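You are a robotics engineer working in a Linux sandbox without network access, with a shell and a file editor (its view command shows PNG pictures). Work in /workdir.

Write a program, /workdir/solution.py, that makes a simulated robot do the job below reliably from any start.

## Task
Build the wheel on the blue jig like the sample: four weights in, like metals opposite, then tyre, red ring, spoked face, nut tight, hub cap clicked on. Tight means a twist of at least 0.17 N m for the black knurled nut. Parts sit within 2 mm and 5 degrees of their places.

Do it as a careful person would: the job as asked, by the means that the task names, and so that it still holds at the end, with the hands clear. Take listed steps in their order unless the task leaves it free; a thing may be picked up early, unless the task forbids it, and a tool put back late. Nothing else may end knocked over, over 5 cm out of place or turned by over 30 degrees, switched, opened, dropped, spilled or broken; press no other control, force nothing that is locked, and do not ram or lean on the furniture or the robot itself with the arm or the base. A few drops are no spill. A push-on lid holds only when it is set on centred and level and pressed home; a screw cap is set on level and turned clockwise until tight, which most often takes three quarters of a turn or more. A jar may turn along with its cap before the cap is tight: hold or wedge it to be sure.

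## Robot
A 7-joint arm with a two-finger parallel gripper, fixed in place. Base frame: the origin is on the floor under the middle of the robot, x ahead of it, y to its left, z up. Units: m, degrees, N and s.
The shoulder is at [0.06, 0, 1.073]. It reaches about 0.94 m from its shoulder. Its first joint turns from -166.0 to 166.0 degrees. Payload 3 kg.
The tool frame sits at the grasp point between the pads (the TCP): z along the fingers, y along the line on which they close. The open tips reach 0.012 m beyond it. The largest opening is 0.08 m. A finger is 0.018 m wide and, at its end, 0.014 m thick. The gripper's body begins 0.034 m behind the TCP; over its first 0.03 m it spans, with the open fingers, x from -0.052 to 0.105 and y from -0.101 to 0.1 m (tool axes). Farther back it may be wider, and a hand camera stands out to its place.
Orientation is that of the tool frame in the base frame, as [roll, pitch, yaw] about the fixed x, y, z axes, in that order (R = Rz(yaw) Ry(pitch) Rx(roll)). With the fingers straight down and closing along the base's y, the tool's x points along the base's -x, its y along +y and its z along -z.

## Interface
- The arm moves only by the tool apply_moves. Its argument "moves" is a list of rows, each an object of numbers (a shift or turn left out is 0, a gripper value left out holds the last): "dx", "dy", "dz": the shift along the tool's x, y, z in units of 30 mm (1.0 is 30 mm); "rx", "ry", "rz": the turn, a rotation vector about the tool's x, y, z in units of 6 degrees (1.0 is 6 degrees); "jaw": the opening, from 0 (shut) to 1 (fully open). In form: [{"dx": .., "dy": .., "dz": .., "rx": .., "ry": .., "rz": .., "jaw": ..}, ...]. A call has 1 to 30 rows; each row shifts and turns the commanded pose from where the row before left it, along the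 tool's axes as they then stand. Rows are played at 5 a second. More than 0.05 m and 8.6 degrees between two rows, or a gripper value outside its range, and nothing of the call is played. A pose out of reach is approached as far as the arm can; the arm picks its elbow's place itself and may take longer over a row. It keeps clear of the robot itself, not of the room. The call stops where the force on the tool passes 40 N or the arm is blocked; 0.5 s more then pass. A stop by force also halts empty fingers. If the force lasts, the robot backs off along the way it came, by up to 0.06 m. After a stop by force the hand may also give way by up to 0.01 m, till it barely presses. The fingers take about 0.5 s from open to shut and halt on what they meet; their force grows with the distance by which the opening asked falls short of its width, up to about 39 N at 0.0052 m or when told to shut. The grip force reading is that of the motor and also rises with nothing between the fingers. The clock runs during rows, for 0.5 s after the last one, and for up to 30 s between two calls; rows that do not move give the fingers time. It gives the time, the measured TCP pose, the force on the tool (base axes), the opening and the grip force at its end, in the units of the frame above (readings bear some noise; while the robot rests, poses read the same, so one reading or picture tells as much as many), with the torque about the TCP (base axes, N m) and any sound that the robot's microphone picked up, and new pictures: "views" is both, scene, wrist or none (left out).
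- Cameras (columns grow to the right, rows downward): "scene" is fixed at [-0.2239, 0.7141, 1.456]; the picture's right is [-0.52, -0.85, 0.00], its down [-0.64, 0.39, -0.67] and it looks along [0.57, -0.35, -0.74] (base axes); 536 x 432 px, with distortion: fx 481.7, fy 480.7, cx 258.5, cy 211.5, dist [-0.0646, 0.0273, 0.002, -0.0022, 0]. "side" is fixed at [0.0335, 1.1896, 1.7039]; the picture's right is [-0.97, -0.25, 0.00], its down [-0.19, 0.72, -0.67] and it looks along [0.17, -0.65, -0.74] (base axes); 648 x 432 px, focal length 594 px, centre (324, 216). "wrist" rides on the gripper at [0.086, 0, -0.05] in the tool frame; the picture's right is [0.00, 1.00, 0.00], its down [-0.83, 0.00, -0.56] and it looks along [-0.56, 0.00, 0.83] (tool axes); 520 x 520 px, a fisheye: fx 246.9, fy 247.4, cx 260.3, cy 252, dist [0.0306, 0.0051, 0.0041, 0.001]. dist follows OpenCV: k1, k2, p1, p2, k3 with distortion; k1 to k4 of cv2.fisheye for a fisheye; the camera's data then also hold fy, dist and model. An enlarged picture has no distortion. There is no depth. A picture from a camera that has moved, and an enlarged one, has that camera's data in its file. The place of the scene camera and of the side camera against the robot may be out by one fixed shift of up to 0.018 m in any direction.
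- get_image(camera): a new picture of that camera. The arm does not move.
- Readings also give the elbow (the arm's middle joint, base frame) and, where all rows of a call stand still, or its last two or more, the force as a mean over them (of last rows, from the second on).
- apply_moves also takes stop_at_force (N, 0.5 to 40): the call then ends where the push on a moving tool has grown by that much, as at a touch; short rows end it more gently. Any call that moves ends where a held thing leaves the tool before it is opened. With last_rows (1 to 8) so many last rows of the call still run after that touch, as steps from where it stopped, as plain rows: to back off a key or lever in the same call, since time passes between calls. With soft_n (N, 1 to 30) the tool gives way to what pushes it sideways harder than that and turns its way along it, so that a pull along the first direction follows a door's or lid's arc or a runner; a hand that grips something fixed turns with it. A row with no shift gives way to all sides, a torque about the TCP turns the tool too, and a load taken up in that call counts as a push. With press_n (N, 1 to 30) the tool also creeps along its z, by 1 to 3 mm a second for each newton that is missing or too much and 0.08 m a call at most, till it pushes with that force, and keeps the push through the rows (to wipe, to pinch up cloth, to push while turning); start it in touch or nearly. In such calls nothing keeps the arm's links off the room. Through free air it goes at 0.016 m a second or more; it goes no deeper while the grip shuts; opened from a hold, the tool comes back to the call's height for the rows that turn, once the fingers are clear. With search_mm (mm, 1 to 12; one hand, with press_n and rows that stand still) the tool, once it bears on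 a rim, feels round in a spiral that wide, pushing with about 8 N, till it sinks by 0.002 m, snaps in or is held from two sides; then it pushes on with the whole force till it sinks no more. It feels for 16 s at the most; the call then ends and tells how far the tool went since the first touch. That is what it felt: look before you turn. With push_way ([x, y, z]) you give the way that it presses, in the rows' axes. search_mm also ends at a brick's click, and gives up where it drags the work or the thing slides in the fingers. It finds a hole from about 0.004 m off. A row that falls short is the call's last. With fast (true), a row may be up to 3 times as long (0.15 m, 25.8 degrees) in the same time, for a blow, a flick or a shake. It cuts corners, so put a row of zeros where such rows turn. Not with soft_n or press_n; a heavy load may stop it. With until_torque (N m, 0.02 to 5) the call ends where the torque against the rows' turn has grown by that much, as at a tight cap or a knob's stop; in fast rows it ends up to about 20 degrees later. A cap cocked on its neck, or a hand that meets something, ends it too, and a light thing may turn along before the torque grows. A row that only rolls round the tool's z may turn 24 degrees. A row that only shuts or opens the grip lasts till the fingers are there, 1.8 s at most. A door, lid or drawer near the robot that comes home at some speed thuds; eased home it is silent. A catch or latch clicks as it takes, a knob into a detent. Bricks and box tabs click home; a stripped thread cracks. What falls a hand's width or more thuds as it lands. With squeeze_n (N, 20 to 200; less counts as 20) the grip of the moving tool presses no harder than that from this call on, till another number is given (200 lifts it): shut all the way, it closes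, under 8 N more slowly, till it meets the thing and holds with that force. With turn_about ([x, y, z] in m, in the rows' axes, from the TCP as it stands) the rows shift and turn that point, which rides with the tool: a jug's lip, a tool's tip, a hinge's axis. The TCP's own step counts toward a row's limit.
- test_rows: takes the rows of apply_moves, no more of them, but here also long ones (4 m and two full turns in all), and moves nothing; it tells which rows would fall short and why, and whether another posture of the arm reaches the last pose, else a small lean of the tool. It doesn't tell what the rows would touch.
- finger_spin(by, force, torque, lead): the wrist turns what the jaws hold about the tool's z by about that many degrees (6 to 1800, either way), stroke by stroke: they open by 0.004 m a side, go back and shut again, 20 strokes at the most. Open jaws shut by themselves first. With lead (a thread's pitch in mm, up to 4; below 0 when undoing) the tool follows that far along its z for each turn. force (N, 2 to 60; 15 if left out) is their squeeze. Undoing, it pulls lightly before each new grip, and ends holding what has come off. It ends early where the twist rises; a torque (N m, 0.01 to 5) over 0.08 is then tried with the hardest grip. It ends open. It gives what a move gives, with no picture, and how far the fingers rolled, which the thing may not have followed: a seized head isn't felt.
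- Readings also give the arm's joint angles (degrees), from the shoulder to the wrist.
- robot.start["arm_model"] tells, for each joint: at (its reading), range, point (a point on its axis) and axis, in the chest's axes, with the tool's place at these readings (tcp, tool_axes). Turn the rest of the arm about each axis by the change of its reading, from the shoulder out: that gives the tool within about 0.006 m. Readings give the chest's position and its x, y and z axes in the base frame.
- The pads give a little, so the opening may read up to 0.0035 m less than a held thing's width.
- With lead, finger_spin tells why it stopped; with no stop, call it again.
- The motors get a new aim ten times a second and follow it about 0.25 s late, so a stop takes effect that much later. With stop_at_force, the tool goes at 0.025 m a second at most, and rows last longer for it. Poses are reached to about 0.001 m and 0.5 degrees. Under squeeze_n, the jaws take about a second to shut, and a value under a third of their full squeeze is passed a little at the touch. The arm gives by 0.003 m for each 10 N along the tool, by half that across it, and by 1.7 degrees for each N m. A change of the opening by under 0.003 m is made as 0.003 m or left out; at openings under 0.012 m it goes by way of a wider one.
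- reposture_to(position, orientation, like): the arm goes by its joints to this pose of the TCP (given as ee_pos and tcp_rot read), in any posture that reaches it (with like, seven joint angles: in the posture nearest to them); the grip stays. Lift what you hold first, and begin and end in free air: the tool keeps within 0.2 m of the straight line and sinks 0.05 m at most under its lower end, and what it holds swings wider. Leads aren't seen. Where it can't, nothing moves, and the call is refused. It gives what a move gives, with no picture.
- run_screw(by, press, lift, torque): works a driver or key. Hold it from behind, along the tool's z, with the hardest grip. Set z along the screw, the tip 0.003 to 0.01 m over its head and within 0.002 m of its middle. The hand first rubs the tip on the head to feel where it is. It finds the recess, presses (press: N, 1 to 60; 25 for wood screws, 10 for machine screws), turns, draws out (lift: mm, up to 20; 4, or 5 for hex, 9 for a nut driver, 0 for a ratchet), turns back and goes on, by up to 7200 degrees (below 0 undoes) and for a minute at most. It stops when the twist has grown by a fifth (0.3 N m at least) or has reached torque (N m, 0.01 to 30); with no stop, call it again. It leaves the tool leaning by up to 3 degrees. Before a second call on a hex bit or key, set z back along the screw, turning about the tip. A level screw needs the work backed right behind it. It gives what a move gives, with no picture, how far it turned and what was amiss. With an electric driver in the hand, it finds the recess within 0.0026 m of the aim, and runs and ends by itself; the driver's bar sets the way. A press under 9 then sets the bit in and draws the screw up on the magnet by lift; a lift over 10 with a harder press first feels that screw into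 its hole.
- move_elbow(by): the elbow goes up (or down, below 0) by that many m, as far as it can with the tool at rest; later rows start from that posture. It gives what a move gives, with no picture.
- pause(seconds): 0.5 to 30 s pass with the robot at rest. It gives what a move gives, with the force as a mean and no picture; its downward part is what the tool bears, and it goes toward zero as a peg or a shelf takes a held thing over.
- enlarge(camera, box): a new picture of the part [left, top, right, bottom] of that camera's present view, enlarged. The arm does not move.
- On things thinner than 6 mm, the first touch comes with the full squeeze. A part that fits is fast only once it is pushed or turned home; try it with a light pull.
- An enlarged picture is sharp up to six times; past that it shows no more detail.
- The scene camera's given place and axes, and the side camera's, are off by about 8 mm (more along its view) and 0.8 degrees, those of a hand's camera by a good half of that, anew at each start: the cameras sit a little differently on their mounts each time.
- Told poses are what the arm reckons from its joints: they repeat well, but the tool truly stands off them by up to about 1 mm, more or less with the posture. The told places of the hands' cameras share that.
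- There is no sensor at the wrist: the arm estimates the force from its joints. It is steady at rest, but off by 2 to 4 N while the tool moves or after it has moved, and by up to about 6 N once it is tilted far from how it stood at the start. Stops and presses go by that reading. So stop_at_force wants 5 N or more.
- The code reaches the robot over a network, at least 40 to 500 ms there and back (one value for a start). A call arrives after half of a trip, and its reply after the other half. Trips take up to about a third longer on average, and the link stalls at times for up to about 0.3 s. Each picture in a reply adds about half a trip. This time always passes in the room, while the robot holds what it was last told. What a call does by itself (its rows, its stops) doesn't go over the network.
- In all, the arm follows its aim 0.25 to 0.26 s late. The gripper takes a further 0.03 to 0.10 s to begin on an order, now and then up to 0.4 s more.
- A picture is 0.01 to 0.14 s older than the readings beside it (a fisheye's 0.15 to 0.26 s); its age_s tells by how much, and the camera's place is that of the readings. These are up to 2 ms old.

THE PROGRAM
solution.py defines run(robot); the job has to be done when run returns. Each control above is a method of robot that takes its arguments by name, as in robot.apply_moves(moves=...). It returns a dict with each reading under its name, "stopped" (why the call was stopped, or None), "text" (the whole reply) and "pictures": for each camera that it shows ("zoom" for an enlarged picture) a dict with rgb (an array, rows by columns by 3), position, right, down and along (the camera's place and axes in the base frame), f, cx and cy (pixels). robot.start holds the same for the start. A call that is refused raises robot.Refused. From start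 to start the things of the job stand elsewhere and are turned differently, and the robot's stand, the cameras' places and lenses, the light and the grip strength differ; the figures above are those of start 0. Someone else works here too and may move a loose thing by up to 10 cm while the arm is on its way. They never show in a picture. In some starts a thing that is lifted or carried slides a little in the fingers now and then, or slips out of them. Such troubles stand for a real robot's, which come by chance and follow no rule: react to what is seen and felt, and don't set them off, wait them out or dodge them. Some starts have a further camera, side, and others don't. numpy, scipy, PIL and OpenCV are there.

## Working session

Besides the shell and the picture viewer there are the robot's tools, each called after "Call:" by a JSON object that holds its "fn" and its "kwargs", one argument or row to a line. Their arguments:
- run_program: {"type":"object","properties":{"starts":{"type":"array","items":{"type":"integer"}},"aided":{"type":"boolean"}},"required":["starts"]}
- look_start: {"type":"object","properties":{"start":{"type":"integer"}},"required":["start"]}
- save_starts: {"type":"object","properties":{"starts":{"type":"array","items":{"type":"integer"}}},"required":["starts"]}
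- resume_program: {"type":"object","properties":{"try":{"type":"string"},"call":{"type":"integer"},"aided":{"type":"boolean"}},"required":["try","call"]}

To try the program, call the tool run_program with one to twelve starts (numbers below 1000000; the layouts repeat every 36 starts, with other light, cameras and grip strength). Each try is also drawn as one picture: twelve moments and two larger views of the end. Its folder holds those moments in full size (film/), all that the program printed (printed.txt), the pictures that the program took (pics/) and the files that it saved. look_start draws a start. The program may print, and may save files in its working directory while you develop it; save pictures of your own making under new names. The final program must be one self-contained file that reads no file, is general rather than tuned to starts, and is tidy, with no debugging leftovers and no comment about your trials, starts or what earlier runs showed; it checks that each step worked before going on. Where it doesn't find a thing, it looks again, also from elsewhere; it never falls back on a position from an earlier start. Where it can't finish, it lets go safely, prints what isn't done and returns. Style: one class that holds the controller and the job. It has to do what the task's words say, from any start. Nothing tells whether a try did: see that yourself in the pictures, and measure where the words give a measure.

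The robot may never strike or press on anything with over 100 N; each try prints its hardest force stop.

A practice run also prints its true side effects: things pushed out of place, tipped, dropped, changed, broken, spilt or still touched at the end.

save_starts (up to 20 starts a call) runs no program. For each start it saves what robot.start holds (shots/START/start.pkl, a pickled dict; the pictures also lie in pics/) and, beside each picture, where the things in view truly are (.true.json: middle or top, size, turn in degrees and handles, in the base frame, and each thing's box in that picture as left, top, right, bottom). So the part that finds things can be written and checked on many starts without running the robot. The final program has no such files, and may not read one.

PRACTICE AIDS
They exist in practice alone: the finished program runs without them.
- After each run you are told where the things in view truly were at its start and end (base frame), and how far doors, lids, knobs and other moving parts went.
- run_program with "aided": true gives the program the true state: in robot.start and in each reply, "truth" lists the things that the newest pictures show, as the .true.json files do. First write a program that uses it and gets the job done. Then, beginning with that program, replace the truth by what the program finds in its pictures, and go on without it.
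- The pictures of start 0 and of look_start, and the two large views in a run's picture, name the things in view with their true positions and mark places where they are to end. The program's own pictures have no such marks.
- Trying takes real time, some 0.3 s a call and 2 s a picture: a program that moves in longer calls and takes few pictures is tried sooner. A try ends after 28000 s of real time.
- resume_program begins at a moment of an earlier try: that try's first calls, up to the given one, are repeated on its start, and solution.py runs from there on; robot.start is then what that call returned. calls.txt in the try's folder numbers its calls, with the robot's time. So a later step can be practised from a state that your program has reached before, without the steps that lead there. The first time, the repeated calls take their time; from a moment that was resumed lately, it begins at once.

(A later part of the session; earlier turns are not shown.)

```bash
cd /workdir && cat src/e_job* | head -520
```

```text
class WheelBuilder:
    """Drives the robot through the job. A step that goes wrong raises RuntimeError."""

    def __init__(self, robot):
        self.robot, self.reading = robot, robot.start
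        self.lens = robot.start["pictures"]["wrist"]
        self.camera_on_tool = compose(inverse(self.tool), Pose(*view_of(self.lens)[1:]))
        self.mount = np.zeros(6)
        self.wheel = self.bench = self.aim = self.last_seen = None
        self.stack, self.sample = [(BARREL, HERE)], []
        self.parts = [SimpleNamespace(key=key, kind=KINDS[key], seat=upright(np.r_[x, y, KINDS[key].seat] * MM),
                                      pose=None, seen_at=None, handled=False, done=False)
                      for key, x, y in ORDER]
        self.bumps, self.misses = [], []
        self.holding = self.grip = self.held_width = None

    # ------------------------------------------------------------ moving

    @property
    def tool(self):
        axes = Rotation.from_euler("xyz", self.reading["tcp_rot"], degrees=True).as_matrix()
        return Pose(np.array(self.reading["ee_pos"]), axes)

    @property
    def held_pose(self):
        return compose(self.tool, inverse(self.grip))

    def rows_through(self, poses, pace):
        rows, last = [], self.tool
        for pose in poses:
            shift, twist = pose.at - last.at, turn_between(last.axes, pose.axes)
            count = max(1, int(np.ceil(max(np.linalg.norm(shift) / 0.046, np.linalg.norm(twist) / 8.2) / pace)))
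            for i in range(count):
                step = np.r_[shift @ last.axes @ turn(twist * i / count) / 0.03, twist / 6] / count
                rows.append(dict(zip(("dx", "dy", "dz", "rx", "ry", "rz"), step.tolist())))
            last = pose
        return rows

    def play(self, poses, pace=1.0, rest=0, jaw=None, **options):
        """Moves the tool through some poses; tells whether the move ran to its end."""
        rows = self.rows_through(poses, pace) + [{} for _ in range(rest)]
        if jaw is not None:
            rows[0]["jaw"] = float(np.clip(jaw / 0.08, 0, 1))
        if pace > 1:
            options["fast"] = True
        for first in range(0, len(rows), 30):
            self.reading = self.robot.apply_moves(moves=rows[first:first + 30], **options)
            if self.holding and self.reading["grip_width"] < self.held_width - 4 * MM:
                lost, self.holding = self.holding, None
                lost.seen_at = self.tool.at
                raise RuntimeError(f"the {lost.kind.name} slipped out of the fingers")
            if self.reading["stopped"]:
                return False
        return True

    def set_jaw(self, opening):
        self.play([], rest=1, jaw=opening)

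    def rise(self, by):
        self.play([lifted(self.tool, by)])

    def feel_to(self, goal, force=7.0, rest=0):
        """Moves slowly to a pose and stops at a touch; tells how far over it the tool ended."""
        self.play([goal], rest=rest, stop_at_force=force)
        return self.tool.at[2] - goal.at[2]

    def built(self):
        """The (shape, pose) of the barrel and of what is on it so far."""
        return [(shape, compose(self.wheel, place)) for shape, place in self.stack] if self.wheel else []

    def posts(self, but=None, more=()):
        """All known things as upright cylinders: x, y, radius and top."""
        things = self.built() + self.sample + list(more)
        things += [(part.kind.shape, part.pose) for part in self.parts if part.pose and part is not but]
        posts = [post for thing in things for post in posts_of(*thing)]
        return np.array(posts + [(0, 0, 2, BENCH)])

    def room_at(self, places, but=None):
        """How far some places on the bench are from all things and from its edge."""
        posts = self.posts(but)[:-1]
        room = (np.linalg.norm(places[:, None, :2] - posts[:, :2], axis=-1) - posts[:, 2]).min(1)
        return np.minimum(room, map_values(self.bench, self.bench.elbow_room, places))

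    def lift_needed(self, tool):
        """How far the tool has to rise for the hand and its load to pass over everything near."""
        points = np.r_[finger_points(self.reading["grip_width"])[::5], BODY]
        if self.holding:
            shape, place = self.holding.kind.shape, inverse(self.grip)
            rim = shape.radius * heading(np.arange(0, 360, 20))
            points = np.r_[points, place.at + np.r_[rim, rim + shape.height * UP] @ place.axes.T]
        points, posts = tool.at + points @ tool.axes.T, self.posts()
        near = np.linalg.norm(points[:, None, :2] - posts[:, :2], axis=-1) < posts[:, 2] + 25 * MM
        tops = (near * posts[:, 3]).max(1)
        if self.bench:
            tops = np.maximum(tops, BENCH + map_values(self.bench, self.bench.skyline, points))
        # Any loose part may have been moved under the way since it was seen.
        return float((np.maximum(tops, BENCH + TYRE.height - 2 * MM) - points[:, 2]).max() + 10 * MM)

    def over(self, tool):
        """The pose from which the tool can feel its way down to a pose near the bench."""
        return backed(tool, max(self.lift_needed(tool), 45 * MM))

    def route(self, goal, pace, bulge):
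        """Poses along an arc round the robot, bent aside by a share of its length, to above the goal."""
        ends = []
        for pose in (self.tool, goal):
            _, lean = yaw_and_lean(pose.axes)
            ends.append(np.array([bearing(pose.at), apart(pose.at, SHOULDER), pose.at[2], swing(pose), lean]))
        change = np.abs(ends[1] - ends[0])
        length = max(apart(self.tool.at, goal.at) / 0.04, (change[0] + np.hypot(*change[3:])) / 8)
        count, aside = int(length / pace) + 1, bulge * np.cross(UP, goal.at - self.tool.at)
        poses = [self.tool]
        for share in np.arange(1, count) / count:
            angle, radius, z, swung, lean = ends[0] + share * (ends[1] - ends[0])
            place = polar(angle, radius, max(z, 0.8)) + 4 * share * (1 - share) * aside
            poses.append(within_reach(Pose(place, hand_axes(angle + swung, lean))))
        poses.append(goal)
        floors = np.array([pose.at[2] + self.lift_needed(pose) for pose in poses])
        floors = np.max([floors, np.r_[floors[1:], 0], np.r_[0, floors[:-1]]], 0)
        return [Pose(np.r_[pose.at[:2], max(pose.at[2], floor)], pose.axes) for pose, floor in zip(poses, floors)]

    def carrying_route(self, goal):
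        """The route that keeps a held part over the bare bench the most."""
        choices = []
        for bulge in (0, -0.15, 0.15, -0.3, 0.3):
            poses = self.route(goal, 1.0, bulge)
            room = self.room_at(compose(stacked(poses), inverse(self.grip)).at) - self.holding.kind.shape.radius
            choices.append((ramp(room, 0.04, -0.01).sum() + 3 * abs(bulge), poses))
        return min(choices, key=lambda choice: choice[0])[1]

    def travel(self, goal, rest=2, **options):
        """Goes to a pose over the top of all things, and comes straight down on it."""
        # An elbow that has sagged to one side would meet the robot's body.
        if abs((self.reading["elbow"] - SHOULDER) @ heading(bearing(self.tool.at) + 90)) > 0.11:
            self.reading = self.robot.move_elbow(by=0.3)
        pace, poses = (1.0, self.carrying_route(goal)) if self.holding else (2.0, self.route(goal, 2.0, 0))
        if poses[0].at[2] > self.tool.at[2] + 3 * MM:
            self.play(poses[:1])
        lower = poses[-1].at[2] > goal.at[2] + 3 * MM
        arrived = self.play(poses[1:], pace, **({} if lower else dict(options, rest=rest)))
        if arrived and lower:
            arrived = self.play([goal], rest=rest, **options)
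        if not arrived or np.linalg.norm(self.tool.at - goal.at) > 10 * MM:
            self.bumps.append(goal)
            raise RuntimeError("the arm didn't get where it was sent")

    # ------------------------------------------------------------ looking

    def zoom(self, place, radius):
        """An enlarged wrist picture of all within a radius of a place."""
        camera = nudged(compose(self.tool, self.camera_on_tool), self.mount)
        half = np.clip(self.lens["f"] * radius / np.linalg.norm(place - camera.at), 35, 150)
        centre = np.clip(project(View(self.lens, *camera), place), half, len(self.lens["rgb"]) - 1 - half)
        box = [int(v) for v in np.r_[centre - half, centre + half]]
        return view_of(self.robot.enlarge(camera="wrist", box=box)["pictures"]["zoom"], self.mount)

    def screen(self, things=()):
        """A test for points that lie in the fingers or in some (shape, pose) things."""
        tool, opening = self.tool, self.reading["grip_width"]
        return lambda points: np.any([is_finger(tool, opening, points)]
                                     + [is_inside(*thing, points) for thing in things], 0)

    def hover_over(self, place, aside=0.04, away=0.1, swung=360, lean=None, **options):
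        """Brings a place into the wrist camera's view, `away` beyond the fingers."""
        if lean is None:
            lean = np.clip(150 * (apart(place, SHOULDER) - 0.6), 0, 35)
        axes = hand_axes(bearing(place) + swung, lean)
        goal = within_reach(Pose(place - axes @ np.array([aside, 0, away]), axes))
        self.travel(within_reach(Pose(goal.at + max(self.lift_needed(goal), 0) * UP, axes)), **options)

    def sweep(self, bearings):
        """Wide wrist pictures of the bench from high up, along some bearings from the robot."""
        pictures, radii = [], [0.47, 0.63, 0.79]
        for angle in bearings:
            for radius in radii:
                self.travel(Pose(polar(angle, radius, 0.99), hand_axes(angle, 15)), jaw=0.08, views="wrist")
                pictures.append(self.reading["pictures"]["wrist"])
            radii.reverse()
        return pictures

    def views(self, pictures):
        return [view_of(picture, self.mount) for picture in pictures]

    def find_wheel(self):
        """Finds the barrel on its jig and measures the camera's mount on it; returns the pictures taken."""
        place, clear = bluest_spot(self.views(self.robot.start["pictures"].values()))
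        ahead = bearing(place if clear > 0.03 else self.tool.at)
        pictures = []
        for offsets in ((30, 15, 0, -15, -30), (-45, -60, -75), (45, 60, 75)):
            pictures += self.sweep([ahead + offset for offset in offsets if abs(ahead + offset) < 150])
            place, clear = bluest_spot(self.views(pictures))
            if clear > 0.3 and self.calibrate(np.r_[place[:2], FOOT]):
                return pictures
        raise RuntimeError("the barrel on the blue jig wasn't found")

    def calibrate(self, foot):
        self.wheel, spins, reach, sightings = upright(foot), range(0, 90, 10), 30, []
        for swung, lean, aside, away in ((360, 35, 0, 0.085), (360, 10, 0, 0.075), (270, 0, 0, 0.075),
                                         (180, 0, 0, 0.075), (180, 0, -0.06, 0.16)):
            self.hover_over(foot + 34 * MM * UP, aside, away, swung, lean, rest=3)
            view = self.zoom(foot + 34 * MM * UP, 0.05)
            guesses = [upright(foot + z * MM * UP, spin) for spin in spins for z in (0, -6, 6)]
            pose, quality = fit_pose(view, self.stack, guesses, (20, 20, 10, 2, 2, 10), reach, self.screen())
            if quality > 0.5:
                sightings.append((view, pose))
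                foot, spins, reach = np.r_[pose.at[:2], FOOT], [azimuth(pose.axes[:, 0])], 15
        if len(sightings) < 4:
            return False
        self.mount, wheel, _ = fit_mount(sightings)
        self.wheel = upright(wheel.at, (azimuth(wheel.axes[:, 0]) + 60) % 90 - 60)
        return True

    def sight(self, part, place, reach):
        """The pose of a loose part near a place on the bench, and how well it fits the picture."""
        shape = part.kind.shape
        view = self.zoom(place + shape.height / 2 * UP, max(shape.radius, 13 * MM) + (reach + 6) * MM)
        pose, quality = fit_loose(view, part.key, place, reach, self.screen())
        return settled(view, shape, pose), quality

    def look_twice(self, aim, place, radius):
        """Wide views of a point from the side and from above, and close looks at a place near it."""
        views, looks = [], []
        for swung, lean, aside in ((270, 0, -0.02), (360, 30, 0.01)):
            self.hover_over(aim, aside, 0.08, swung, lean, jaw=0.08, views="wrist")
            views.append(view_of(self.reading["pictures"]["wrist"], self.mount))
            looks.append((self.zoom(place, radius), self.screen(self.built())))
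        return views, looks

    def fallen_pose(self, shape, aim, spot):
        return fit_fallen(self.look_twice(aim, spot, max(shape.radius, 0.013) + 0.02)[1], shape, spot)

    def examine(self, part, place):
        """Looks for a part at a place, from high up first; one that was handled near there may have tumbled."""
        shape = part.kind.shape
        for aside, away, lean in ((-0.02, 0.23, 15), (0.04, 0.1, None)):
            self.hover_over(place + shape.height * UP, aside, away, lean=lean)
            pose, quality = self.sight(part, place, 14)
            if quality < 0.25:
                break
        if part.handled and apart(place, part.seen_at) < 0.2 and (quality < SEEN_WELL or part.key in ("nut", "cap")):
            spot = place + max(shape.height / 2, 10 * MM) * UP
            fallen = self.fallen_pose(shape, spot, spot)
            if fallen:
                return steadied(shape, fallen), 0.5
        return pose, quality

    def claim(self, part, spots):
        """Takes a close look at the likeliest spots, and gives the part the pose that fits best."""
        shape, near = part.kind.shape, self.wheel.at if part.seen_at is None else part.seen_at
        others = self.sample + [(other.kind.shape, other.pose) for other in self.parts if other.pose]
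        taken = [(middle(*other), other[0].radius + 4 * MM) for other in others] + [(self.wheel.at, 0.03)]

        def is_free(place):
            return apart(place, SHOULDER) < 0.93 and all(apart(place, at) > radius for at, radius in taken)

        spots = sorted(spots, key=lambda spot: apart(spot[1], near) - spot[0])
        best, found = SEEN_WELL, None
        for place in [place for score, place in spots if score > 0.2 and is_free(place)][:4]:
            pose, quality = self.examine(part, place)
            quality -= 0.1 * sum(apart(miss, middle(shape, pose)) < 0.012 for miss in self.misses)
            if quality > best and is_free(middle(shape, pose)):
                best, found = quality, pose
            if best > (0.6 if shape is WEIGHT else 0.44):
                break
        if found:
            part.pose, part.seen_at = found, found.at

    def claim_all(self, pictures):
        """Looks for all missing parts in some wide pictures; tells whether none is missing now."""
        missing = [part for part in self.parts if not part.pose]
        spots = candidates(self.views(pictures), {part.key for part in missing})
        for part in sorted(missing, key=lambda part: -part.kind.shape.radius):
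            self.claim(part, spots[part.key])
        return all(part.pose for part in missing)

    def search(self, near=None):
        """Looks for the missing parts: round a place first, then over more and more of the bench."""
        pictures = []
        if near is not None:
            for aside in (-6, 6):
                self.hover_over(polar(bearing(near) + aside, apart(near, SHOULDER), BENCH), 0.05, 0.17,
                                jaw=0.08, views="wrist")
                pictures.append(self.reading["pictures"]["wrist"])
            if self.claim_all(pictures):
                return
        for offsets in ((-22, -7, 8, 23, 38), (53, 68, -37, -52)):
            pictures += self.sweep([bearing(self.wheel.at) + offset for offset in offsets])
            if self.claim_all(pictures):
                return

    def pose_on_wheel(self, part):
        """Where a part is on the wheel, if it is there: over its seat, or where the wheel's look has changed."""
        shape, seat = part.kind.shape, compose(self.wheel, part.seat)
        views, looks = self.look_twice(self.aim, seat.at + shape.height * UP, max(shape.radius, 0.025) + 0.008)
        pose = fit_twice(looks, shape, [lifted(seat, z * MM) for z in (0, 4, 9, 14)], 4)
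        if pose and pose.at[2] > seat.at[2] - 3 * MM:
            return pose, views
        spot, clear = changed_spot(self.last_seen, views, self.wheel.at, max(shape.radius, 0.01))
        return (self.fallen_pose(shape, self.aim, spot) if clear > 0.15 else None), views

    def find(self, part):
        """Makes sure of a part's pose; returns the views of the wheel, if it was looked for there."""
        views = None
        if not part.pose and part.seen_at is not None and apart(part.seen_at, self.wheel.at) < 0.1:
            part.pose, views = self.pose_on_wheel(part)
        if not part.pose:
            self.search(part.seen_at)
        if not part.pose:
            part.seen_at = self.wheel.at
            raise RuntimeError(f"the {part.kind.name} wasn't found")
        return views

    def survey(self):
        """Finds the barrel, the finished sample, the loose parts and whatever else stands on the bench."""
        pictures = self.find_wheel()
        views, known = self.views(pictures), [(self.wheel.at, 0.06)]
        for _, place in candidates(views, ["sample"])["sample"][:1]:
            self.sample = [(part.kind.shape, compose(upright(place), part.seat)) for part in self.parts]
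            known.append((place, 0.06))
        if not self.claim_all(pictures):
            self.search()
        known += [(resting_place(part.kind.shape, part.pose), part.kind.shape.radius + 12 * MM)
                  for part in self.parts if part.pose]
        self.bench = bench_map(views, known)
        self.aim = self.wheel.at + 55 * MM * UP
        self.last_seen, _ = self.look_twice(self.aim, self.aim, 0.03)

    # ------------------------------------------------------------ planning

    def costs(self, tools, fingers, posts):
        """How awkward each tool pose is: endless if out of reach, over BLOCKED if the hand would touch something."""
        costs, reached = np.full(len(tools.at), np.inf), can_reach(tools)
        if not reached.any():
            return costs
        tools = pick(tools, reached)
        tips, body = (tools.at[:, None] + points @ tools.axes.transpose(0, 2, 1) for points in (fingers, BODY))
        gap = np.minimum(clearance(tips, posts[:-1]), clearance(body, posts) - 2 * MM)
        lack = np.max([0.4 * MM - gap, BENCH + 0.5 * MM - tips[..., 2].min(1), MM - spare_reach(tools) / 2.5], 0)
        tips = tips[:, ::3]
        room = np.where(tips[..., 2] < BENCH + 16 * MM, map_values(self.bench, self.bench.room, tips), 1).min(1)
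        tips_sunk, body_sunk, rims_sunk = (
            (BENCH + map_values(self.bench, layer, points) - points[..., 2]).max(1) for layer, points in
            ((self.bench.heights, tips), (self.bench.heights, body), (self.bench.rims, body)))
        bumped = sum((apart(tools.at, bump.at) < 0.02) * (tools.at[:, 2] < bump.at[2] + MM)
                     * (ramp((tools.axes * bump.axes).sum((1, 2)), 2.9, 3)
                        + ramp(np.abs(tools.axes[..., 1] @ bump.axes[:, 1]), 0.5, 1)) for bump in self.bumps)
        costs[reached] = (8 * ramp(gap, 6 * MM, 0) ** 2 + 12 * ramp(room, 16 * MM, 6 * MM) + 15 * bumped
                          + 12 * ramp(tips_sunk, -3 * MM, 3 * MM) + 4 * ramp(body_sunk, -3 * MM, 20 * MM)
                          + 20 * ramp(rims_sunk, 0, 12 * MM) + 200 * tools.axes[:, 2, 1] ** 2
                          + 4 * ramp(spare_reach(tools), 15 * MM, 0) ** 2 + ((swing(tools) - 300) / 250) ** 2
                          + BLOCKED * (lack > 0) * (1 + lack / MM))
        return costs

    def best_pose(self, poses, grip, fingers, posts, like=None):
        """Of a part's possible poses, the one where a grip suits the arm best, and its cost.

        A part that isn't upright costs extra, and so does a hand that is turned away from the axes `like`.
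        """
        tools, quarters = compose(poses, grip), tilt(poses) / 90
        costs = self.costs(tools, fingers, posts) + 28 * quarters.round() + 70 * np.abs(quarters - quarters.round())
        if like is not None:
            costs += 20 * np.linalg.norm(tools.axes - like, axis=(1, 2))
        return pick(poses, costs.argmin()), costs.min()

    def plan(self, part, goals, more=()):
        """The best grip that takes a part from where it is to one of some goal poses, or None."""
        shape, pose, postures = part.kind.shape, part.pose, [HERE]
        grips = standing_grips(part.kind, is_small(shape)) if tilt(pose) < STEEPEST else []
        if is_small(shape) and tilt(pose) > 25:
            grips += fallen_grips(part.kind)
        if is_small(shape) and tilt(pose) < 1:
            postures += [nudged(HERE, (0, 0, 2.5, rolled, 0, 0)) for rolled in (-7, 7)]
        elif shape is WEIGHT:
            postures.append(resting(WEIGHT, 180))
        starts = compose(pose, all_round(np.zeros(3), 6, postures))
        posts, best = self.posts(part, more), SimpleNamespace(cost=BLOCKED)
        for grip in sorted(grips, key=lambda grip: grip.cost):
            if grip.cost < best.cost:
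                start, taking = self.best_pose(starts, grip.pose, finger_points(grip.width * MM, 9 * MM), posts)
                if grip.cost + taking < best.cost:
                    goal, leaving = self.best_pose(goals, grip.pose, finger_points(grip.width * MM, 4 * MM), posts)
                    if grip.cost + taking + leaving < best.cost:
                        best = SimpleNamespace(cost=grip.cost + taking + leaving, grip=grip, start=start, goal=goal)
        return best if best.cost < BLOCKED else None

    def bench_goals(self, part, near):
        """The poses in which a part may be let go at a few roomy places, in easy reach and clear of the wheel."""
        shape, grid = part.kind.shape, self.bench.grid[::4, ::4].reshape(-1, 3)
        merit = (np.minimum(self.room_at(grid, part), 0.09) - 0.1 * apart(grid, near) - 0.1 * apart(grid, self.wheel.at)
                 - (np.abs(apart(grid, self.wheel.at) - 0.3) > 0.13) - (np.abs(apart(grid, SHOULDER) - 0.63) > 0.14))
        spots = []
        while len(spots) < 4:
            spots.append(grid[merit.argmax()])
            merit[apart(grid, spots[-1]) < 0.06] -= 1
        tippings = (0, -8, 8, 82, 90, 98, 180) if is_small(shape) else (0,)
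        return all_round(spots, 15, [resting(shape, tipped) for tipped in tippings])

    def on_wheel(self, part, height):
        """The place on the wheel for a part's underside, `height` mm over the barrel's foot."""
        return compose(self.wheel, upright(np.r_[part.seat.at[:2], height * MM])).at

    def wheel_goals(self, part):
        """The poses in which a part may be let go on the wheel; at arm's length a weight may go in tipped."""
        postures = [HERE]
        if part.kind.shape is WEIGHT and apart(self.wheel.at, SHOULDER) > 0.83:
            postures += [nudged(HERE, (0, 0, 2.5, *7 * heading(way))) for way in range(0, 360, 45)]
        return all_round(self.on_wheel(part, part.kind.release), 3, postures)

    # ------------------------------------------------------------ handling

    def approach(self, part, goals):
        """Brings the open hand over a part for a grip that suits one of some goals; returns that plan, or None."""
        shape = part.kind.shape
        for _ in range(4):
            plan = self.plan(part, goals)
            if not plan:
                return None
            self.travel(self.over(compose(plan.start, plan.grip.pose)), jaw=(plan.grip.width + 9) * MM)
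            place = resting_place(shape, part.pose)
            if tilt(part.pose) > 1 or place[2] > BENCH + 7 * MM:
                return plan
            part.pose, quality = self.sight(part, place, 8)
            if quality < SEEN_WELL:
                break
            shift = resting_place(shape, part.pose) - place
            if np.linalg.norm(shift) < 4 * MM and tilt(part.pose) < 1:
                plan.start = Pose(plan.start.at + shift, plan.start.axes)
                return plan
        part.pose = None
        raise RuntimeError(f"the {part.kind.name} is no longer where it was")

    def take(self, part, goals):
        """Picks a part up with a grip that suits one of some goals; tells whether there is such a grip."""
        plan = self.approach(part, goals)
        if not plan:
            return False
        grip, grasp, part.handled = plan.grip, compose(plan.start, plan.grip.pose), True
        if self.feel_to(grasp) > 1.5 * MM and self.feel_to(grasp, 10) > np.clip(grip.held - 3, 2, 4) * MM:
            self.bumps.append(self.tool)
            part.pose, part.seen_at = None, grasp.at
            raise RuntimeError(f"the hand met something beside the {part.kind.name}")
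        self.set_jaw(0)
        part.pose, part.seen_at, self.held_width = None, grasp.at, self.reading["grip_width"]
        if not -3.5 < self.held_width / MM - grip.width < 1.5:
            self.misses.append(middle(part.kind.shape, plan.start))
            self.set_jaw((grip.width + 9) * MM)
            raise RuntimeError(f"the fingers didn't close on the {part.kind.name}")
        # Shutting has centred the part between the fingers.
        in_hand = compose(inverse(self.tool), plan.start)
        in_hand.at[1] = inverse(grip.pose).at[1]
        self.holding, self.grip = part, inverse(in_hand)
        return True

    def check_grip(self):
        """Measures how the held part has slid and swivelled in the fingers; tells whether it is in them."""
        shape, pose, best = self.holding.kind.shape, self.held_pose, (None, 0.0)
        view = self.zoom(middle(shape, pose), max(shape.radius, 13 * MM) + 13 * MM)
        hinge, is_screen = hinge_of(self.tool, pose), self.screen(self.built())
        on_hinge = compose(inverse(hinge), pose)
        if len(visible_edges(view, [(shape, on_hinge)], hinge, is_screen)[0]) < 2 * FEW_EDGES:
            return True
        # A weight is too slim to tell its distance by its size.
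        spread = (0.2 if shape is WEIGHT else 3, 0.7, 2, 1.5, 5, 0)
        for swivels in (range(-12, 13, 6), range(-70, 71, 10)):
            guesses = [nudged(hinge, (0, 0, slid, 0, swivel, 0))
                       for slid in (0, -4, -8) for swivel in sorted(swivels, key=abs)]
            found = fit_pose(view, [(shape, on_hinge)], guesses, spread, 7, is_screen)
            if found[1] > best[1] + 0.05:
                best = found
            if best[1] > 0.5:
                break
        if best[1] > 0.33:
            self.grip = compose(inverse(compose(best[0], on_hinge)), self.tool)
        return best[1] > 0.25

    def check_wheel(self):
        """Measures the wheel's place anew, past the held part: the barrel has some play on the jig."""
        view = self.zoom(self.wheel.at + 40 * MM * UP, 0.042)
        held = [(self.holding.kind.shape, self.held_pose)]
        guesses = [nudged(self.wheel, (0, 0, 0, 0, 0, spin)) for spin in (0, -5, 5)]
        pose, quality = fit_pose(view, self.stack, guesses, (1, 1, 0.4, 0.1, 0.1, 4), 3, self.screen(held))
        if quality > 0.45:
            self.wheel = upright(pose.at, azimuth(pose.axes[:, 0]))

    def let_go(self, by=4):
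        self.holding = None
        self.set_jaw(self.reading["grip_width"] + by * MM)

    def put_down(self, goals):
        """Sets the held part on the bench in one of some poses."""
        part = self.holding
        for _ in range(2):
            goal, _ = self.best_pose(goals, self.grip, finger_points(self.held_width, 9 * MM), self.posts())
            self.travel(self.over(compose(goal, self.grip)))
            self.check_grip()
            if np.linalg.norm(turn_between(goal.axes, self.held_pose.axes)) < 7:
                break
        *place, height = resting_place(part.kind.shape, self.held_pose)
        self.feel_to(lifted(self.tool, BENCH - height - 1.5 * MM), force=5)
        part.seen_at = np.r_[place, BENCH]
        part.pose = upright(part.seen_at) if tilt(self.held_pose) < 45 else None
        self.let_go(8)
        self.rise(40 * MM)

    def set_aside(self, part):
        """Moves a part to a roomy place, turning it as far toward upright as the arm can."""
        goals = self.bench_goals(part, part.pose.at)
        if not self.take(part, goals):
            part.pose = None
            raise RuntimeError(f"the hand can't get at the {part.kind.name}")
        self.put_down(goals)

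    def make_room(self, part):
        """Moves a part away in good time if the growing wheel would hem it in."""
        self.find(part)
        earlier = [(other.kind.shape, compose(self.wheel, other.seat))
                   for other in takewhile(lambda other: other is not part, self.parts)]
        if earlier and apart(part.pose.at, self.wheel.at) < 0.16:
```

```bash
cd /workdir && sed -n 520,720p src/e_job.py; cat src/z_run.py
```

```text
        if earlier and apart(part.pose.at, self.wheel.at) < 0.16:
            now, later = (self.plan(part, self.wheel_goals(part), more) for more in ((), earlier))
            if not later or now and later.cost > now.cost + 12:
                self.set_aside(part)

    def fetch(self, part):
        """Picks a part up so that it can be put on the wheel, moving it elsewhere first if need be."""
        for _ in range(6):
            self.find(part)
            if tilt(part.pose) < STEEPEST and self.take(part, self.wheel_goals(part)):
                return
            self.set_aside(part)
        raise RuntimeError(f"no grip takes the {part.kind.name} to the wheel")

    # ------------------------------------------------------------ building

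    def line_up(self, part):
        """Brings the held part just over its place; returns the tool's pose for letting it go."""
        kind, tool = part.kind, None
        over = BARREL.height + (13 - kind.release) * MM
        fingers = finger_points(self.held_width, 5 * MM)
        for _ in range(5):
            goal, cost = self.best_pose(self.wheel_goals(part), self.grip, fingers, self.posts(), tool and tool.axes)
            if cost > 2.6 * BLOCKED:
                break
            before, tool = tool, compose(goal, self.grip)
            if before and np.linalg.norm(turn_between(before.axes, tool.axes)) < 4 and apart(before.at, tool.at) < 4 * MM:
                return tool
            self.travel(lifted(tool, over))
            if not self.check_grip():
                break
            self.check_wheel()
        raise RuntimeError(f"the {kind.name} sits badly in the fingers")

    def is_in(self, part):
        """Whether the held part has gone far enough into its place to be let go."""
        self.check_grip()
        miss = (self.held_pose.at - self.on_wheel(part, part.kind.release)) / MM
        tipped = part.kind.shape is WEIGHT and tilt(self.held_pose) > 4
        return miss[2] < (5 if tipped else 3) and np.hypot(*miss[:2]) < 4 and tilt(self.held_pose) < 10

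    def insert(self, part):
        """Lowers the held part into its place, feeling for the way in where it catches."""
        kind = part.kind
        for _ in range(3):
            tool = self.line_up(part)
            self.play([lifted(tool, (kind.entry + 7 - kind.release) * MM)])
            self.feel_to(lifted(tool, (kind.entry + 2 - kind.release) * MM))
            caught = self.feel_to(tool) > 1.5 * MM
            if self.is_in(part):
                return
            if caught:
                self.play([], rest=10, press_n=8, search_mm=3, push_way=(-UP @ self.tool.axes).tolist())
                if self.is_in(part):
                    return
        raise RuntimeError(f"the {kind.name} didn't go into its place")

    def press(self, part, opening, force):
        """Presses a part home with both finger tips, `opening` mm apart."""
        place, choices = self.on_wheel(part, part.kind.seat + 4) + part.kind.shape.height * UP, []
        for lean in (0, 10, 17, 24, 30, 36):
            grip = Pose(-lowest_edge(lean), hand_axes(0, lean))
            pose, cost = self.best_pose(all_round(place), grip, finger_points(opening * MM), self.posts(part))
            choices.append((cost + (lean / 12) ** 2, compose(pose, grip)))
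        tool = min(choices, key=lambda choice: choice[0])[1]
        self.travel(lifted(tool, 22 * MM), rest=0, jaw=opening * MM)
        self.feel_to(lifted(tool, -(5 + 0.4 * force) * MM), force)
        self.rise(30 * MM)

    def longest_stroke(self, nut):
        """Tool poses for the longest clockwise stroke round the seated nut that the arm can make."""
        seats, strokes = all_round(self.on_wheel(nut, nut.kind.seat), STROKE_STEP), []
        for grip in standing_grips(nut.kind, shallow=False):
            tools = compose(seats, grip.pose)
            free = self.costs(tools, finger_points(NUT_OPENING), self.posts(nut)) < BLOCKED
            for is_free, run in groupby(np.argsort(-swing(tools)), key=free.item):
                stroke = [pick(tools, index) for index in run][:36]
                if is_free and len(stroke) > 5:
                    strokes.append((np.log(len(stroke)) - grip.cost / 12, stroke))
        if not strokes:
            raise RuntimeError("the hand can't turn the nut")
        return max(strokes, key=lambda entry: entry[0])[1]

    def twist(self, poses, pace):
        """Grips the nut, turns it through some poses and lets go; tells the twist that it took at the end."""
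        if not self.play([self.tool, *poses], pace, jaw=0):
            raise RuntimeError("the hand was stopped while it turned the nut")
        if self.reading["grip_width"] < 20 * MM:
            raise RuntimeError("the nut isn't between the fingers")
        gripping = self.reading["torque"][2]
        self.set_jaw(NUT_OPENING)
        return gripping - self.reading["torque"][2]

    def screw_down(self, nut):
        """Turns the nut down the stud, stroke by stroke; tells whether it was felt to be tight."""
        stroke, proud = self.longest_stroke(nut), self.miss(nut)[2]
        drops = THREAD_PITCH * STROKE_STEP / 360 * np.arange(len(stroke))
        # A hand that points straight down only rolls, and may do so fast.
        stride = 3 if abs(yaw_and_lean(stroke[0].axes)[1]) < 1 else 1
        self.travel(lifted(stroke[0], max(proud, 0) * MM), jaw=NUT_OPENING)
        nut.pose = None
        while proud > -3.5 * THREAD_PITCH:
            poses = [lifted(tool, max(proud - drop, 0) * MM) for tool, drop in zip(stroke, drops)]
            # The knurl makes the twist come and go, so it is felt at several angles.
            twists = [self.twist([pose], 1) for pose in poses[1:5]] if proud < -0.4 * THREAD_PITCH else []
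            self.twist(poses[:len(twists):-stride][::-1], stride)
            proud -= drops[-1]
            if twists and max(twists) >= TIGHT and np.mean(twists) >= TIGHT / 2:
                # The barrel has turned along through its play on the jig: it is set square again.
                self.twist([compose(nudged(self.wheel, (0, 0, 0, 0, 0, 4.5)), compose(inverse(self.wheel), self.tool))], 1)
                return True
            self.play([lifted(tool, max(proud, 0) * MM) for tool in stroke[:-1:stride][::-1]], stride)
        return False

    def miss(self, part):
        """How far a part is from its seat, in mm."""
        return (part.pose.at - compose(self.wheel, part.seat).at) / MM

    def is_seated(self, part):
        """Whether a part is home; those that are only laid in are drawn down by the nut in the end."""
        miss = self.miss(part)
        return (np.hypot(*miss[:2]) < 2.5 and -3 < miss[2] < (1.8 if part.key in DRIVEN_HOME else 2.7)
                and tilt(part.pose) < (8 if is_small(part.kind.shape) else 4))

    def is_started(self, part):
        """Whether a part sits over its seat so that pressing or turning will bring it home."""
        return (part.key in DRIVEN_HOME and np.hypot(*self.miss(part)[:2]) < 3
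                and tilt(part.pose) < (15 if is_small(part.kind.shape) else 5))

    def fit_part(self, part):
        """Puts a part on the wheel, or goes on with one that is there already, and checks how it sits."""
        kind = part.kind
        self.find(part)
        if not self.is_seated(part) and not self.is_started(part):
            self.fetch(part)
            self.insert(part)
            if part.key == "cap":
                self.feel_to(lifted(self.tool, -14 * MM), 25)
            self.let_go()
            part.pose = upright(self.on_wheel(part, kind.release))
            self.rise(30 * MM)
        elif part.key == "tyre":
            self.press(part, 62, 20)
        elif part.key == "cap":
            self.press(part, 0, 28)
        part.seen_at = self.wheel.at
        holds = part.key != "nut" or self.screw_down(part)
        part.pose = None
        views = self.find(part)
        if not self.is_seated(part):
            raise RuntimeError(f"the {kind.name} doesn't sit in its place")
        self.stack.append((kind.shape, part.seat))
        part.pose, part.done, self.last_seen = compose(self.wheel, part.seat), holds, views
        if not holds:
            print(f"The nut is down, but its twist wasn't felt to reach {TIGHT} N m.")

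    def free_hand(self):
        """Leaves the hand empty and over all things."""
        if self.holding:
            self.put_down(self.bench_goals(self.holding, self.tool.at))
        elif self.reading["grip_force"] > 5:
            self.let_go()
        self.rise(max(self.lift_needed(self.tool), 5 * MM))

    def straighten(self):
        """Brings the arm into a plain posture over the bench."""
        angle = bearing(self.tool.at)
        self.travel(Pose(polar(angle, 0.62, 0.95), hand_axes(angle + 270)))

    def persist(self, step, *what, tries=6):
        """Tries a step until it works."""
        for attempt in range(1, tries + 1):
            try:
                self.free_hand()
                if attempt > 1:
                    self.straighten()
                return step(*what)
            except (RuntimeError, self.robot.Refused) as trouble:
                if attempt == tries:
                    raise
                print(f"Trying again: {trouble}")

    def build(self):
        try:
            self.persist(self.survey, tries=3)
            for part in self.parts:
                self.persist(self.make_room, part)
            for part in self.parts:
                self.persist(self.fit_part, part)
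        except (RuntimeError, self.robot.Refused) as trouble:
            print(f"Giving up: {trouble}")
        try:
            self.persist(self.rise, 50 * MM)
        except (RuntimeError, self.robot.Refused) as trouble:
            print(f"The hand may not be clear: {trouble}")
        left = [part.kind.name for part in self.parts if not part.done]
        print("Not done: " + ", ".join(left) if left else "The wheel is built.")


def run(robot):
    WheelBuilder(robot).build()
```

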